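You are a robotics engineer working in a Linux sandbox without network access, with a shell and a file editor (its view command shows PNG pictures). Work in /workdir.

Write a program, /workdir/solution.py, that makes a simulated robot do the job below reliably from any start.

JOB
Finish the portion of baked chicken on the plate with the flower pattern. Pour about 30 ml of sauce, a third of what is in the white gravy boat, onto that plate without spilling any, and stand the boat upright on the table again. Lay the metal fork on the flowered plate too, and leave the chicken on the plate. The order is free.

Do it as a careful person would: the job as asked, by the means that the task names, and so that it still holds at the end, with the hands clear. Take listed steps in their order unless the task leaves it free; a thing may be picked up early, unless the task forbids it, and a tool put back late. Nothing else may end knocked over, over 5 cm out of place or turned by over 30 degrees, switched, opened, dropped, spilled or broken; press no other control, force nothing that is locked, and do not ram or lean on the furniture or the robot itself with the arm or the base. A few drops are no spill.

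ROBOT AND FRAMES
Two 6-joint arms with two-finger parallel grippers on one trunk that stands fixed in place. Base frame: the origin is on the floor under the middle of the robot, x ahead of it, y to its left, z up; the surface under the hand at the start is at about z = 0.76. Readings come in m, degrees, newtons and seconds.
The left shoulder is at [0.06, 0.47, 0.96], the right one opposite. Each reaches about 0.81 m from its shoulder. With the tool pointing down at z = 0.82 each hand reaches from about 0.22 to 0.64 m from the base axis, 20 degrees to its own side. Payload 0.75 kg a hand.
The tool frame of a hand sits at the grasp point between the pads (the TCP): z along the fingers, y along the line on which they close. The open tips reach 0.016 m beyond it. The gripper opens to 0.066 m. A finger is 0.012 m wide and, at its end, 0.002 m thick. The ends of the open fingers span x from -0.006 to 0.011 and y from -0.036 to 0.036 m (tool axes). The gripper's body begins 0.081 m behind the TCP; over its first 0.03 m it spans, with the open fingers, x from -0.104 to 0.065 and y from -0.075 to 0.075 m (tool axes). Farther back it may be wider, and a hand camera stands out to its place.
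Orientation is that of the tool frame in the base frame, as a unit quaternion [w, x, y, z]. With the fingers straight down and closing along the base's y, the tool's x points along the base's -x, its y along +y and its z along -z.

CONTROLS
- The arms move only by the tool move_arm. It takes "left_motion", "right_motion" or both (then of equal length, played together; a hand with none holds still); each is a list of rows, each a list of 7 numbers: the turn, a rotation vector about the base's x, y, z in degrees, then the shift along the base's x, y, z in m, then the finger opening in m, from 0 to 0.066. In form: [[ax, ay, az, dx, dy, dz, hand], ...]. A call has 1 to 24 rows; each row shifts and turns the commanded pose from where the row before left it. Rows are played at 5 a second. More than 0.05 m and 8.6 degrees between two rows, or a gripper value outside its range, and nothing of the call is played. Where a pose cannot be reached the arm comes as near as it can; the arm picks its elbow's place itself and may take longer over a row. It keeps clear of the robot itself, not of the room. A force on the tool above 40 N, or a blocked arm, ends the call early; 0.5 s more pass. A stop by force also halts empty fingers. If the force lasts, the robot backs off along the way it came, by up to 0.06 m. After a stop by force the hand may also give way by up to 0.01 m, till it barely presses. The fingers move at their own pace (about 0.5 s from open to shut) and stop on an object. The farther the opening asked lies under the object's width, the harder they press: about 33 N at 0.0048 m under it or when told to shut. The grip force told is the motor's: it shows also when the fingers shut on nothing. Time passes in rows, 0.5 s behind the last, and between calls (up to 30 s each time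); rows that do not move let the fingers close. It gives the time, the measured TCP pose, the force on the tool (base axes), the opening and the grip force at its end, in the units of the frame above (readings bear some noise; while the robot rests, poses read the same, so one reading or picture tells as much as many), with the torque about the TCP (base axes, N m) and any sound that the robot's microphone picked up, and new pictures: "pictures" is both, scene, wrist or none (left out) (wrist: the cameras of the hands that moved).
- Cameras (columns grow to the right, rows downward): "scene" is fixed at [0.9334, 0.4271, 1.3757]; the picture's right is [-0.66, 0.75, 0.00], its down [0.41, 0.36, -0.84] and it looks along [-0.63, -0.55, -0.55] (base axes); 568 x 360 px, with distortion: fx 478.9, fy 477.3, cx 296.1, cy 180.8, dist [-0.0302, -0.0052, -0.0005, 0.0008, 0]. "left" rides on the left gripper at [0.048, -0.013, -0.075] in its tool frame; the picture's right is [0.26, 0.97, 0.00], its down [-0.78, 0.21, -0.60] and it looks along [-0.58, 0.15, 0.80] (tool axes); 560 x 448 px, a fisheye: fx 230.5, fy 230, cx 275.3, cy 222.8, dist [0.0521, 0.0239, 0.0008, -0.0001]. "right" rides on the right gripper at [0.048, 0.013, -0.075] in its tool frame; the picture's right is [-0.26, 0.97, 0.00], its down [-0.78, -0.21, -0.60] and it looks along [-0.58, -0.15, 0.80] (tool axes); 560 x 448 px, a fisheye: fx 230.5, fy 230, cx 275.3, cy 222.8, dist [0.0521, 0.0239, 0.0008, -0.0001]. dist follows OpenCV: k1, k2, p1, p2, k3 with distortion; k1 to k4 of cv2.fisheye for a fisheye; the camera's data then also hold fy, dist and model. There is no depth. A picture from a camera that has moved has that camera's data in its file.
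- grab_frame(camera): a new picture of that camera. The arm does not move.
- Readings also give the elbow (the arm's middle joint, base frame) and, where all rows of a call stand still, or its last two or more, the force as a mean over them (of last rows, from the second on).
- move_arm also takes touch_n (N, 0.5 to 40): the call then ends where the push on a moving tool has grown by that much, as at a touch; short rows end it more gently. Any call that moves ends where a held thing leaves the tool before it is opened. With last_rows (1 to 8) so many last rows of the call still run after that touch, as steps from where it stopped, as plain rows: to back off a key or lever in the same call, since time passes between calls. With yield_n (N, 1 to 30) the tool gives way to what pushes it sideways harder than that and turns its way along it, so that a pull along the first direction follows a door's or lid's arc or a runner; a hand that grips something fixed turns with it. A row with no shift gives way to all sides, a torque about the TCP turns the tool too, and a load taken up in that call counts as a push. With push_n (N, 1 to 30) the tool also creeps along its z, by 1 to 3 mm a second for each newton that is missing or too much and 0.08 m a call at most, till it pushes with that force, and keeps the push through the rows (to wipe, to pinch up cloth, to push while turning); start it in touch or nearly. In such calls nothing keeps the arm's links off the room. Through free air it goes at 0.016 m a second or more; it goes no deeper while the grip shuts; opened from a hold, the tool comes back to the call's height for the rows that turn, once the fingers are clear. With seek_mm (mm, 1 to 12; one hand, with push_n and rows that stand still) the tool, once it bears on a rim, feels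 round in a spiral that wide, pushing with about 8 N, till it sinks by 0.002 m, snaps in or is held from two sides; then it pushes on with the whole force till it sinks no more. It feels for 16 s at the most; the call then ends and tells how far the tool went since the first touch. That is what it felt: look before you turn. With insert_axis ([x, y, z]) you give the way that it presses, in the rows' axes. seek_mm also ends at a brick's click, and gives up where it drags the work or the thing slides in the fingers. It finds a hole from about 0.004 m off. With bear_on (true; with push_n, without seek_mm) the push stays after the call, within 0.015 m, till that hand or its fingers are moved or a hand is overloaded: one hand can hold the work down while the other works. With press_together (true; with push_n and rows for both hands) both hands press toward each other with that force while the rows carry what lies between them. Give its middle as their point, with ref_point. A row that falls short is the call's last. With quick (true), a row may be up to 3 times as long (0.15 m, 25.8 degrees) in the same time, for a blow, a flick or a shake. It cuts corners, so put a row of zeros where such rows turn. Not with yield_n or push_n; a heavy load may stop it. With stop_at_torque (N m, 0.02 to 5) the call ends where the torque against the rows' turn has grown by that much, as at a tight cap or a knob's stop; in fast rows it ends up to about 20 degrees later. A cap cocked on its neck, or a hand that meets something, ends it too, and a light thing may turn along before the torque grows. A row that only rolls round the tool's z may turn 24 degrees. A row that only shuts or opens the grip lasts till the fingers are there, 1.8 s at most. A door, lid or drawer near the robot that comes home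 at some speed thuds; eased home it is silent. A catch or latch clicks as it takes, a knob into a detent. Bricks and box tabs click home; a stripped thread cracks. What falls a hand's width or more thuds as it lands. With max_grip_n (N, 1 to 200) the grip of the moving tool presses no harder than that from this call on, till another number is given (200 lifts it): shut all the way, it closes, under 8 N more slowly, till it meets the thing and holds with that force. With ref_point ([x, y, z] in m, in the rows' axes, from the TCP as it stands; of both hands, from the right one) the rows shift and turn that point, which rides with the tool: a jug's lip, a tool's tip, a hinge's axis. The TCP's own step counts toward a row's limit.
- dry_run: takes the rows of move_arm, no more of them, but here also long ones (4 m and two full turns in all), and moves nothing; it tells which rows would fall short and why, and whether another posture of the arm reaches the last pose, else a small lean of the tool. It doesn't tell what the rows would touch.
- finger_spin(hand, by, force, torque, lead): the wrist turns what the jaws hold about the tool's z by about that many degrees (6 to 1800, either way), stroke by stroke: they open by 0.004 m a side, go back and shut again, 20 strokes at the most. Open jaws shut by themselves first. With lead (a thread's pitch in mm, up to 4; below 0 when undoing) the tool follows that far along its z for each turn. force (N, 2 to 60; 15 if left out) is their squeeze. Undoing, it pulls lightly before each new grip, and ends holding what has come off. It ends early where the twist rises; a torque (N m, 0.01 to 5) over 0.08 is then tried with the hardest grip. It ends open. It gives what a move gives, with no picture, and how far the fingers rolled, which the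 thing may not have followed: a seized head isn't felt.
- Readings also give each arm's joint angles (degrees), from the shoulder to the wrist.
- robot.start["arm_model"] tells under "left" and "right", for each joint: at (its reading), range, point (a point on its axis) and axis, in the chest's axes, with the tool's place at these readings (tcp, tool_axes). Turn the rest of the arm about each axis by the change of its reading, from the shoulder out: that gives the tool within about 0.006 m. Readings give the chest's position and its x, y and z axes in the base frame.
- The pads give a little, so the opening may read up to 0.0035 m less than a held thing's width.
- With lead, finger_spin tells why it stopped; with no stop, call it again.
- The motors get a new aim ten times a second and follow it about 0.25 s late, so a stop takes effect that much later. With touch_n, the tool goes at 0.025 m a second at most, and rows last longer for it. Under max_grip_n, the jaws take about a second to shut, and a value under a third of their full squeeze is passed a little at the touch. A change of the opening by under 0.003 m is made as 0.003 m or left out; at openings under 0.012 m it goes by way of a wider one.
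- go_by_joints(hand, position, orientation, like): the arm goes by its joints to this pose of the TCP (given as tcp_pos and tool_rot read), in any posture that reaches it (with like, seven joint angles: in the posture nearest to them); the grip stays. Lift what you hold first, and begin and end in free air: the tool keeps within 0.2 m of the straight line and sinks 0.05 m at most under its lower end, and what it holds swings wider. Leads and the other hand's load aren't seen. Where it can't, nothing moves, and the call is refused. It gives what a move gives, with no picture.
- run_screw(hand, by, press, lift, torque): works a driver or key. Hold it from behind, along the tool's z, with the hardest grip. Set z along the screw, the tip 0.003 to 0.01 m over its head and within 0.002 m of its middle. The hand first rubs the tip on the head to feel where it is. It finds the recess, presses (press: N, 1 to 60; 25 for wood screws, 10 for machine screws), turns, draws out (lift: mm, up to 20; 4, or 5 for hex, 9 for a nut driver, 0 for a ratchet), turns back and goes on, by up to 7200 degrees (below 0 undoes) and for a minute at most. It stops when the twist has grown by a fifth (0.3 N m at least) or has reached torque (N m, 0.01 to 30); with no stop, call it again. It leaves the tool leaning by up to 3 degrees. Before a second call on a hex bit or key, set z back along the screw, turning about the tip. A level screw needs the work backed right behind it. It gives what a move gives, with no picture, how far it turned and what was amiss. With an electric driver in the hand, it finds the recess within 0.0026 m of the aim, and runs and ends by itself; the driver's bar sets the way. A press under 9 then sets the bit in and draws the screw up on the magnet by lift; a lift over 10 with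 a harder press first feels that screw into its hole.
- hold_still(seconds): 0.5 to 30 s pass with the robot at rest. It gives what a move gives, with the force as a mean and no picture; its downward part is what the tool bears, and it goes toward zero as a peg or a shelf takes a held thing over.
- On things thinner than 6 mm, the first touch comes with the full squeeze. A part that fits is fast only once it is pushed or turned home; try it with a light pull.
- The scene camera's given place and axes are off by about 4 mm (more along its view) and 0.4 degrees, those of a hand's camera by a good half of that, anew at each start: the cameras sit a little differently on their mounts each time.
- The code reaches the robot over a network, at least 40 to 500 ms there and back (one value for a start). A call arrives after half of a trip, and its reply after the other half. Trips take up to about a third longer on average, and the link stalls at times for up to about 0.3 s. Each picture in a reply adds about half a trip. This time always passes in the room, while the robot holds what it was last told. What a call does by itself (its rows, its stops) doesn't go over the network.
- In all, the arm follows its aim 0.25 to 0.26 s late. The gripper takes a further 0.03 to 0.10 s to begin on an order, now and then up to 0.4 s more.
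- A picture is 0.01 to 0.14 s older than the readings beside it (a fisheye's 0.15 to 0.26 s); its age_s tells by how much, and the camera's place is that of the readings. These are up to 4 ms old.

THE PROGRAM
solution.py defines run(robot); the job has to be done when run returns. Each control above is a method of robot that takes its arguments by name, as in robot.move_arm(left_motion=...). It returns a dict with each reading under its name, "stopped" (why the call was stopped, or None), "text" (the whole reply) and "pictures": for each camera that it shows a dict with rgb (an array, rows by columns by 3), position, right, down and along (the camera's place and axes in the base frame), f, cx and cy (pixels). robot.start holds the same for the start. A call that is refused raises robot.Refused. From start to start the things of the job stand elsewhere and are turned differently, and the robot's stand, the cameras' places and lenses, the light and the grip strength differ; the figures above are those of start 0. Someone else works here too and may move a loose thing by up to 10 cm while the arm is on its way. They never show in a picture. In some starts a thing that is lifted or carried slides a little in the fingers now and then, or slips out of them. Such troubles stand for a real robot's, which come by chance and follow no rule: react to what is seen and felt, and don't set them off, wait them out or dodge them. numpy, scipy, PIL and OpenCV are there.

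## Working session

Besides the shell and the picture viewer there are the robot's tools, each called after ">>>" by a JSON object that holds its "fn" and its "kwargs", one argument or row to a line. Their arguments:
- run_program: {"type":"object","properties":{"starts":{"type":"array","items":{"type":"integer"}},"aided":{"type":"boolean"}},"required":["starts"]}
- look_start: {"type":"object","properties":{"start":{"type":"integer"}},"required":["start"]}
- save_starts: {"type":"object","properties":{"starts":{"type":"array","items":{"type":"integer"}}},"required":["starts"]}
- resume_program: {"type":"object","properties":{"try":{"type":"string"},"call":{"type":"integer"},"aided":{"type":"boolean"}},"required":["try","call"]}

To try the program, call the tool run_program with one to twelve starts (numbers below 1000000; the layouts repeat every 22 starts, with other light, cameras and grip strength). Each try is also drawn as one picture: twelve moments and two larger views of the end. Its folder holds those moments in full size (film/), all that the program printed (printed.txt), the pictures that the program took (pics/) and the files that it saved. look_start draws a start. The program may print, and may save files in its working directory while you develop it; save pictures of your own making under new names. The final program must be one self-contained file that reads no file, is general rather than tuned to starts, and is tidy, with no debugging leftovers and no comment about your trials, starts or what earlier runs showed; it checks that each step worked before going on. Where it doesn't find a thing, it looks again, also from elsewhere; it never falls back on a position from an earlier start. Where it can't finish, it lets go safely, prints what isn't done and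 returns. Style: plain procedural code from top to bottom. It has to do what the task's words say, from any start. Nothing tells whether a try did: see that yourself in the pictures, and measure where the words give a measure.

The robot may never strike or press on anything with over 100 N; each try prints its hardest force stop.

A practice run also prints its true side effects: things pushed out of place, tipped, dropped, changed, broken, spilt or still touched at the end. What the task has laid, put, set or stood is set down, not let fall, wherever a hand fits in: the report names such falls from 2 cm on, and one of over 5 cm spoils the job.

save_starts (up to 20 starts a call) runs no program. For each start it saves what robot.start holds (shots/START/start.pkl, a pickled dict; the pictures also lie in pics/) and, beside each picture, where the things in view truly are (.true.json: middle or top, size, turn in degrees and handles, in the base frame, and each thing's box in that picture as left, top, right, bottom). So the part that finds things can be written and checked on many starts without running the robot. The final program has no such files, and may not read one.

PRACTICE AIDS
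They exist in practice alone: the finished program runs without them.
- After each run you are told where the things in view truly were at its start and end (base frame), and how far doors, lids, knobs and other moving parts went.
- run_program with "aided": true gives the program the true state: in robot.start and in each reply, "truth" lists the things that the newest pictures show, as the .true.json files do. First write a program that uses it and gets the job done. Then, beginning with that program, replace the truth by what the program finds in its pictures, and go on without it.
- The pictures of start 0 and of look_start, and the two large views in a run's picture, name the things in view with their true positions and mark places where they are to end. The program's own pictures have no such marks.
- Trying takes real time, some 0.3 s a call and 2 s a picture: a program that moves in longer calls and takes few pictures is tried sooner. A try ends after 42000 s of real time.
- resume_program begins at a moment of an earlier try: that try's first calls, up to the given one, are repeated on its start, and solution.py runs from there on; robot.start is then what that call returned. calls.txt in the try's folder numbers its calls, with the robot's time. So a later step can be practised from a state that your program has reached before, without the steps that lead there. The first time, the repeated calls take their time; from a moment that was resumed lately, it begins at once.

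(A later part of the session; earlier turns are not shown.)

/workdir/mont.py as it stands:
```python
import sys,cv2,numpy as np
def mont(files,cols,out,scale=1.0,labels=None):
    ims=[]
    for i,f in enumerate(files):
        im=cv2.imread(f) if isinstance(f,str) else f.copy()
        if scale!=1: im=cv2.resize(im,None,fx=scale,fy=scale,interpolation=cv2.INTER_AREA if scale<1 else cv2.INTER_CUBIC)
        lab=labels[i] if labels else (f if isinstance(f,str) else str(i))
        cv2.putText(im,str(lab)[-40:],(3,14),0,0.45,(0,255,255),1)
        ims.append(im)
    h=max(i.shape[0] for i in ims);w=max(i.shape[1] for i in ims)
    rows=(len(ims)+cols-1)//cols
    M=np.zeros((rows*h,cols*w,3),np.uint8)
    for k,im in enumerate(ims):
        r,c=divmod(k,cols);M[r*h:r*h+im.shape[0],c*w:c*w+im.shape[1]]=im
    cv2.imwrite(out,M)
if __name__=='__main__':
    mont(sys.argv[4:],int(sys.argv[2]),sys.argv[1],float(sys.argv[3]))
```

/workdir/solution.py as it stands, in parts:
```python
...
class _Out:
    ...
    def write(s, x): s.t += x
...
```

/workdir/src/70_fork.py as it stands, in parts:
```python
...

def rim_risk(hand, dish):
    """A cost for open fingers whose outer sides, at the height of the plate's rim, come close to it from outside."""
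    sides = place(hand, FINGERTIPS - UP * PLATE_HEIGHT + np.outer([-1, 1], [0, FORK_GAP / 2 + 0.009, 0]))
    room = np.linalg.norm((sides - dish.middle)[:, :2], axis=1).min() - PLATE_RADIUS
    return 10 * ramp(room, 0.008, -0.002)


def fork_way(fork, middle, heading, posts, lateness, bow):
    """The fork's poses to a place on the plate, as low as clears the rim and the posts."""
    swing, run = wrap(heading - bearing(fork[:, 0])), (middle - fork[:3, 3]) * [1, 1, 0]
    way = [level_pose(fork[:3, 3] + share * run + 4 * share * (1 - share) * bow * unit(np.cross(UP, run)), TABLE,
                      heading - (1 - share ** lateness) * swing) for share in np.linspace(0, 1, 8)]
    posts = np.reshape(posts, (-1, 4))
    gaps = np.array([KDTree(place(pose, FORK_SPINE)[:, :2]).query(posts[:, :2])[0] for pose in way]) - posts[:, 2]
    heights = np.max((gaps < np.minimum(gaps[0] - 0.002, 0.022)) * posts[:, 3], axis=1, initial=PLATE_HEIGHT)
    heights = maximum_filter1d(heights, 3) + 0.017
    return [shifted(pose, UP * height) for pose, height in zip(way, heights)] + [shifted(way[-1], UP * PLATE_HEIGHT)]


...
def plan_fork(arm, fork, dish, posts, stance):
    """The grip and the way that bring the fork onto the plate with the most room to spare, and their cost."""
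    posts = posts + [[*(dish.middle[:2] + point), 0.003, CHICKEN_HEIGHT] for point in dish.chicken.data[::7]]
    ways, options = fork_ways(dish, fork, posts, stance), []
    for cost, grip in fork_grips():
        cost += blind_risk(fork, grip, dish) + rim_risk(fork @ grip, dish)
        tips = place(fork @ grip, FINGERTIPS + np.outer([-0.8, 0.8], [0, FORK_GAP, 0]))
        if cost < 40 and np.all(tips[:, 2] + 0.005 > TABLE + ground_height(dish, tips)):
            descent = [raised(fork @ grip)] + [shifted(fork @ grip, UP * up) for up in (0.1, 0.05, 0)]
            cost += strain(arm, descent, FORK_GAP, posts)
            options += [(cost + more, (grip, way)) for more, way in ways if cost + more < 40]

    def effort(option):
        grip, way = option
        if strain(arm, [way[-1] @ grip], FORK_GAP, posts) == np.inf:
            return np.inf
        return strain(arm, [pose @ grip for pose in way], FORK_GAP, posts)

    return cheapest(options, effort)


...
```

```bash
cd /workdir; python3 - <<'E'
F='src/70_fork.py';s=open(F).read()
s=s.replace(" + rim_risk(fork @ grip, dish)","");a=s.index("def rim_risk");b=s.index("def fork_way(fork,");open(F,'w').write(s[:a]+s[b:])
E
python3 build.py; cp final.py solution.py; python3 -c "import solution"; grep -c "truth\|DEV\|open(" solution.py; sed -n '/^def pour_once/,/^# ----/p;/^def fork_is_laid/,$p' solution.py
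```

```text
1720 lines; longest 120 over 120: 0
unused [] twice set()
calibrate_arms undefined set() unused {'job'}
clear_hands undefined set() unused {'job'}
0
def pour_once(arm, job, boat, dish, stance, volume):
    """Grip the boat, pour till the job's target is left in it, and stand it back. Returns where it stands."""
    plate_before = watch_plate(arm, dish)
    rest = grip_boat(arm, boat, job.grip_height)
    lead, carried = arm.lead, False
    if not 0.005 < finger_gap(arm) < 0.011:
        job.grip_height = 0.003 if job.grip_height <= 0 else -0.003
        let_boat_go(arm, rest)
        raise Trouble("the fingers did not close on the handle's upper bar")
    try:
        confirm_held(arm)
        seat_boat(arm, rest)
        carried = True
        move(arm, levelled(arm.goal @ arm.load, stance[3]) @ np.linalg.inv(arm.load), speed=0.04, spin=10 * DEG)
        carry_boat(arm, dish, stance)
        confirm_held(arm)
        confirm_plate(arm, dish, plate_before)
        let_sauce_run(arm, dish, stance, volume, job.target)
    finally:
        if carried and holds_something(arm):
            insist(bring_boat_back, arm, dish, rest)
        if holds_something(arm):
            rest = insist(stand_boat, arm, rest, lead)
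        let_boat_go(arm, rest)
    return rest


# ---------------------------------------------------------------- the fork
def fork_is_laid(job):
    """Look at the plate with the arm that last went for the fork, and note where the fork lies on it."""
    if job.fetcher is not None:
        job.fork = see_fork_on_plate(job.dish_without_fork, look_at_dish(job.fetcher, job.dish_without_fork))
    return job.fork is not None


def lay_fork(arms, job):
    if not fork_is_laid(job):
        fetch_fork(arms, job)
        if not fork_is_laid(job):
            raise Trouble("the fork is not to be seen where it was laid")


def pour_sauce(arms, job):
    """Pour what is still missing of the portion, and measure what is left in the boat."""
    table = ready_boat(arms, job)
    arm = table.pourer
    dish = note_load(look_at_dish(arm, table.dish), job)
    job.chicken = dish.chicken
    boat = look_at_boat(arm, table.boat)[1]
    stance = plan_pour(arm, boat, dish, table.posts)[0]
    if stance is None:
        raise Trouble(f"the {arm.hand} arm cannot bring the boat to the plate")
    stance = carrying_stance(arm, boat, dish, table.posts, stance)
    travel(arm, raised(boat @ shifted(POUR_GRIP, WAY_IN[0])), BOAT_GAP)
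    gauged, boat = gauge_boat(arm, boat)
    if job.target is None:
        if abs(gauged - 3 * PORTION) > PORTION:
            raise Trouble("the level of the sauce is not to be seen")
        job.gauge_error = np.clip(gauged - 3 * PORTION, -2, 2)
        job.target = gauged - job.gauge_error - PORTION
    if gauged - job.gauge_error > job.target + SHORTFALL:
        boat = pour_once(arm, job, boat, dish, stance, gauged - job.gauge_error)
        gauged, boat = gauge_boat(arm, boat)
    poured = max(0, job.target + PORTION - (gauged - job.gauge_error))
    print(f"By the level in the boat, {poured:.0f} ml of sauce have been poured.")
    if poured < PORTION - SHORTFALL:
        raise Trouble("too little sauce has been poured")


def clear_hands(arms, job):
    for arm in arms:
        park(arm)


def let_go(arm):
    """Open fingers that are still shut, after lowering the boat to the table if they hold it."""
    if arm.load is not None and holds_something(arm):
        height = place(arm.goal @ arm.load, BOAT_OUTSIDE)[:, 2].min() - TABLE
        play(arm, line_postures(arm, arm.goal, shifted(arm.goal, -UP * height), arm.joints, speed=0.02) or [])
        ease_grip(arm)
    if arm.gap < 0.015:
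        play(arm, [], gap=BOAT_GAP, rest=2)
    arm.load = None


def attempt(step, arms, job, tries):
    """Do a step, starting it afresh when something gets in its way. Tells whether it was done."""
    for _ in range(tries):
        try:
            step(arms, job)
            return True
        except (Trouble, ValueError, arms[0].robot.Refused) as trouble:
            print(f"Interrupted: {trouble}.")
            for arm in arms:
                let_go(arm)
    return False


def run(robot):
    arms = make_arms(robot)
    job = SimpleNamespace(chicken=None, fork=None, fetcher=None, dish_without_fork=None, target=None,
                          gauge_error=0.0, grip_height=0.0, turns=0)
    ready = attempt(calibrate_arms, arms, job, 3)
    laid = ready and attempt(lay_fork, arms, job, 7)
    if not (ready and attempt(pour_sauce, arms, job, 6)):
        print("Not done: the sauce is not on the plate as asked.")
    if not (laid and attempt(lay_fork, arms, job, 2)):
        print("Not done: the fork is not on the plate.")
    if not attempt(clear_hands, arms, job, 3):
        print("Not done: the hands are not clear.")
```

>>> {"fn": "run_program", "kwargs": {
  "starts": [112,113,114]
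}}

```text
start 112: the program ran to its end; ended at 524 s after 249 calls; force stops 0; side effects: none; picture: runs/023_start112/film.png
truly, at the start (base frame, m): gravy boat middle [0.34, 0.165, 0.797], turned 90.0 degrees; flowered plate middle [0.54, 0.05, 0.771], turned 90.0 degrees; table top [0.58, 0.2, 0.76], turned 90.0 degrees; dinner fork middle [0.355, -0.054, 0.768], turned 92.0 degrees; pepper mill middle [0.41, -0.195, 0.85], turned 90.0 degrees; salt shaker middle [0.32, -0.2, 0.804], turned 90.0 degrees; lump of baked cheese with spinach middle [0.431, 0.326, 0.769]; baked cheese curd middle [0.46, 0.342, 0.768]; spinach clump middle [0.438, 0.377, 0.768]; baked cheese curd middle [0.508, 0.348, 0.767]; tumbler middle [0.54, -0.22, 0.806], turned 90.0 degrees; baked chicken thigh middle [0.582, 0.321, 0.776]; spinach clump middle [0.526, 0.384, 0.769]; foil-lined baking pan middle [0.598, 0.351, 0.788], turned -10.0 degrees; lump of baked cheese with spinach middle [0.441, 0.447, 0.767]; baked chicken thigh middle [0.5, 0.445, 0.776]
truly, at the end (base frame, m): gravy boat middle [0.348, 0.159, 0.797], turned 108.0 degrees; flowered plate middle [0.538, 0.049, 0.771], turned 91.0 degrees; table top [0.58, 0.2, 0.76], turned 90.0 degrees; dinner fork middle [0.469, -0.013, 0.789], turned -53.0 degrees; pepper mill middle [0.41, -0.195, 0.85], turned 90.0 degrees; dinner plate middle [0.43, -0.4, 0.779], turned 90.0 degrees; dinner plate middle [0.43, -0.4, 0.772], turned 90.0 degrees; spinach clump middle [0.438, 0.377, 0.768]; lump of baked cheese with spinach middle [0.431, 0.326, 0.769]; lump of baked cheese with spinach middle [0.441, 0.447, 0.767]; baked cheese curd middle [0.46, 0.342, 0.768]; salt shaker middle [0.32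, -0.2, 0.804], turned 90.0 degrees; baked chicken thigh middle [0.5, 0.445, 0.776]; baked cheese curd middle [0.508, 0.348, 0.767]; spinach clump middle [0.526, 0.384, 0.769]; tumbler middle [0.54, -0.22, 0.806], turned 90.0 degrees
Interrupted: the fork is no longer where it was.
By the level in the boat, 29 ml of sauce have been poured.

start 113: the program ran to its end; ended at 301 s after 178 calls; force stops 0; side effects: none; picture: runs/023_start113/film.png
truly, at the start (base frame, m): gravy boat middle [0.34, 0.215, 0.797], turned 90.0 degrees; flowered plate middle [0.54, 0.1, 0.771], turned 90.0 degrees; table top [0.58, 0.25, 0.76], turned 90.0 degrees; dinner fork middle [0.389, -0.087, 0.768], turned 180.0 degrees; pepper mill middle [0.41, -0.145, 0.85], turned 90.0 degrees; salt shaker middle [0.32, -0.15, 0.804], turned 90.0 degrees; lump of baked cheese with spinach middle [0.431, 0.376, 0.769]; baked cheese curd middle [0.46, 0.392, 0.768]; baked chicken thigh middle [0.589, 0.073, 0.789]; spinach clump middle [0.438, 0.427, 0.768]; baked cheese curd middle [0.508, 0.398, 0.767]; baked chicken thigh middle [0.582, 0.371, 0.776]; spinach clump middle [0.526, 0.434, 0.769]; tumbler middle [0.54, -0.17, 0.806], turned 90.0 degrees; foil-lined baking pan middle [0.598, 0.401, 0.788], turned -10.0 degrees; lump of baked cheese with spinach middle [0.441, 0.497, 0.767]
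truly, at the end (base frame, m): gravy boat middle [0.34, 0.212, 0.797], turned 89.0 degrees; flowered plate middle [0.54, 0.1, 0.771], turned 90.0 degrees; table top [0.58, 0.25, 0.76], turned 90.0 degrees; dinner fork middle [0.475, 0.042, 0.788], turned -51.0 degrees; dinner plate middle [0.43, -0.35, 0.779], turned 90.0 degrees; lump of baked cheese with spinach middle [0.431, 0.376, 0.769]; dinner plate middle [0.43, -0.35, 0.772], turned 90.0 degrees; spinach clump middle [0.438, 0.427, 0.768]; baked cheese curd middle [0.46, 0.392, 0.768]; pepper mill middle [0.41, -0.145, 0.85], turned 90.0 degrees; baked cheese curd middle [0.508, 0.398, 0.767]; lump of baked cheese with spinach middle [0.441, 0.497, 0.767]; baked chicken thigh middle [0.5, 0.495, 0.776]; spinach clump middle [0.526, 0.434, 0.769]; salt shaker middle [0.32, -0.15, 0.804], turned 90.0 degrees; spinach clump middle [0.556, 0.459, 0.772]
By the level in the boat, 38 ml of sauce have been poured.

start 114: the program ran to its end; ended at 579 s after 324 calls; force stops 0; side effects: none; picture: runs/023_start114/film.png
truly, at the start (base frame, m): gravy boat middle [0.313, 0.163, 0.797], turned -89.0 degrees; flowered plate middle [0.54, 0.05, 0.771], turned 90.0 degrees; table top [0.58, 0.2, 0.76], turned 90.0 degrees; dinner fork middle [0.4, -0.12, 0.768], turned -180.0 degrees; pepper mill middle [0.41, -0.195, 0.85], turned 90.0 degrees; salt shaker middle [0.32, -0.2, 0.804], turned 90.0 degrees; lump of baked cheese with spinach middle [0.431, 0.326, 0.769]; baked cheese curd middle [0.46, 0.342, 0.768]; spinach clump middle [0.438, 0.377, 0.768]; baked cheese curd middle [0.508, 0.348, 0.767]; baked chicken thigh middle [0.582, 0.321, 0.776]; spinach clump middle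 [0.526, 0.384, 0.769]; lump of baked cheese with spinach middle [0.441, 0.447, 0.767]; foil-lined baking pan middle [0.598, 0.351, 0.788], turned -10.0 degrees; baked chicken thigh middle [0.5, 0.445, 0.776]; baked chicken thigh middle [0.589, 0.023, 0.789]
truly, at the end (base frame, m): gravy boat middle [0.355, 0.176, 0.797], turned 105.0 degrees; flowered plate middle [0.54, 0.05, 0.771], turned 90.0 degrees; table top [0.58, 0.2, 0.76], turned 90.0 degrees; dinner fork middle [0.486, -0.003, 0.787], turned -47.0 degrees; pepper mill middle [0.41, -0.195, 0.85], turned 90.0 degrees; dinner plate middle [0.43, -0.4, 0.779], turned 90.0 degrees; dinner plate middle [0.43, -0.4, 0.772], turned 90.0 degrees; spinach clump middle [0.438, 0.377, 0.768]; lump of baked cheese with spinach middle [0.431, 0.326, 0.769]; baked cheese curd middle [0.46, 0.342, 0.768]; lump of baked cheese with spinach middle [0.441, 0.447, 0.767]; salt shaker middle [0.32, -0.2, 0.804], turned 90.0 degrees; baked chicken thigh middle [0.5, 0.445, 0.776]; baked cheese curd middle [0.508, 0.348, 0.767]; spinach clump middle [0.526, 0.384, 0.769]; tumbler middle [0.54, -0.22, 0.806], turned 90.0 degrees
Interrupted: the boat is no longer where it was.
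By the level in the boat, 33 ml of sauce have been poured.
```

```bash
cd /workdir; stat -c '%z %n' runs/023_*/film.png; cmp solution.py runs/023_start113/solution.py && echo same file; grep -n "hold_still" runs/023_start11[234]/calls.txt; sed -n '118,178p' runs/023_start113/calls.txt | paste - - - -; ls runs/023_start113/pics | grep png | tail -45 | tr '\n' ' '; python3 - <<'E'
from dev import *
I=[cv2.imread(sorted(glob.glob(d+'/film/*'))[-1]) for d in sorted(glob.glob('runs/023_*'))]
mont(I,3,'v/a.png',1,['112','113','114'])
E
```

```text
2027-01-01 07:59:08.984655890 +0000 runs/023_start112/film.png
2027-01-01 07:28:18.112588243 +0000 runs/023_start113/film.png
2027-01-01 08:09:30.152678594 +0000 runs/023_start114/film.png
same file
runs/023_start112/calls.txt:215:215 468.0 s hold_still
runs/023_start112/calls.txt:217:217 475.4 s hold_still
runs/023_start113/calls.txt:144:144 241.6 s hold_still
runs/023_start113/calls.txt:147:147 250.5 s hold_still
runs/023_start114/calls.txt:274:274 483.2 s hold_still
runs/023_start114/calls.txt:276:276 490.8 s hold_still
118 218.5 s grab_frame	119 222.1 s move_arm	120 223.1 s move_arm	121 223.2 s grab_frame
122 224.7 s move_arm	123 224.8 s grab_frame	124 226.1 s move_arm	125 226.2 s grab_frame
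126 227.7 s move_arm	127 227.8 s grab_frame	128 229.3 s move_arm	129 229.4 s grab_frame
130 230.7 s move_arm	131 230.8 s grab_frame	132 232.1 s move_arm	133 232.2 s grab_frame
134 233.5 s move_arm	135 233.6 s grab_frame	136 234.9 s move_arm	137 235.0 s grab_frame
138 236.2 s move_arm	139 236.4 s grab_frame	140 237.7 s move_arm	141 237.8 s grab_frame
142 239.1 s move_arm	143 239.2 s grab_frame	144 241.6 s hold_still	145 242.6 s move_arm
146 246.9 s move_arm	147 250.5 s hold_still	148 251.5 s move_arm	149 252.5 s move_arm
150 252.6 s grab_frame	151 254.9 s move_arm	152 255.0 s grab_frame	153 256.1 s move_arm
154 258.2 s move_arm	155 258.3 s grab_frame	156 260.4 s move_arm	157 260.5 s grab_frame
158 262.4 s move_arm	159 263.5 s move_arm	160 264.9 s move_arm	161 266.9 s move_arm
162 268.6 s move_arm	163 270.2 s move_arm	164 272.0 s move_arm	165 272.1 s grab_frame
166 273.4 s move_arm	167 274.6 s move_arm	168 276.5 s move_arm	169 277.5 s move_arm
170 277.6 s grab_frame	171 279.8 s move_arm	172 285.2 s move_arm	173 286.6 s move_arm
174 292.1 s move_arm	175 293.5 s move_arm	176 293.6 s grab_frame	177 299.3 s move_arm
178 300.8 s move_arm			
049_right.png 051_right.png 059_right.png 062_right.png 082_right.png 086_left.png 087_right.png 088_scene.png 092_left.png 094_left.png 099_left.png 100_right.png 101_scene.png 103_left.png 106_left.png 115_left.png 119_left.png 121_left.png 124_left.png 128_left.png 132_left.png 135_left.png 137_left.png 139_left.png 140_right.png 141_scene.png 144_left.png 146_left.png 148_left.png 150_left.png 152_left.png 155_left.png 157_left.png 159_left.png 161_left.png 163_left.png 165_left.png 167_left.png 175_left.png 177_left.png 180_left.png 183_left.png 191_left.png 197_left.png 204_right.png 
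```

View /workdir/v/a.png

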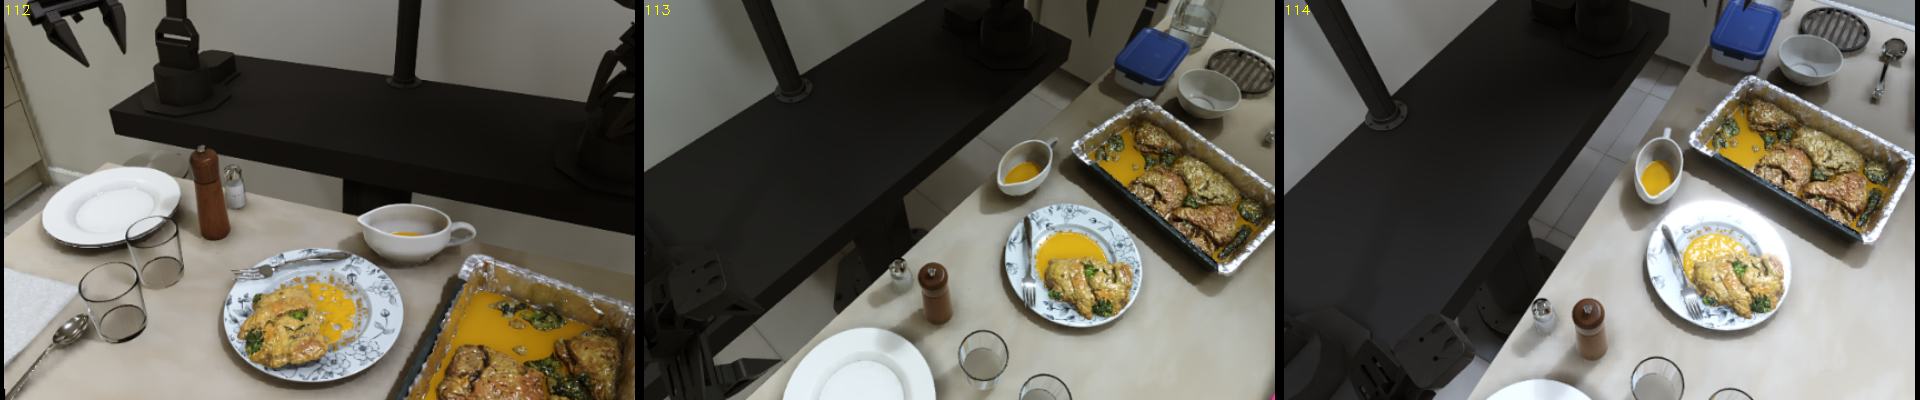

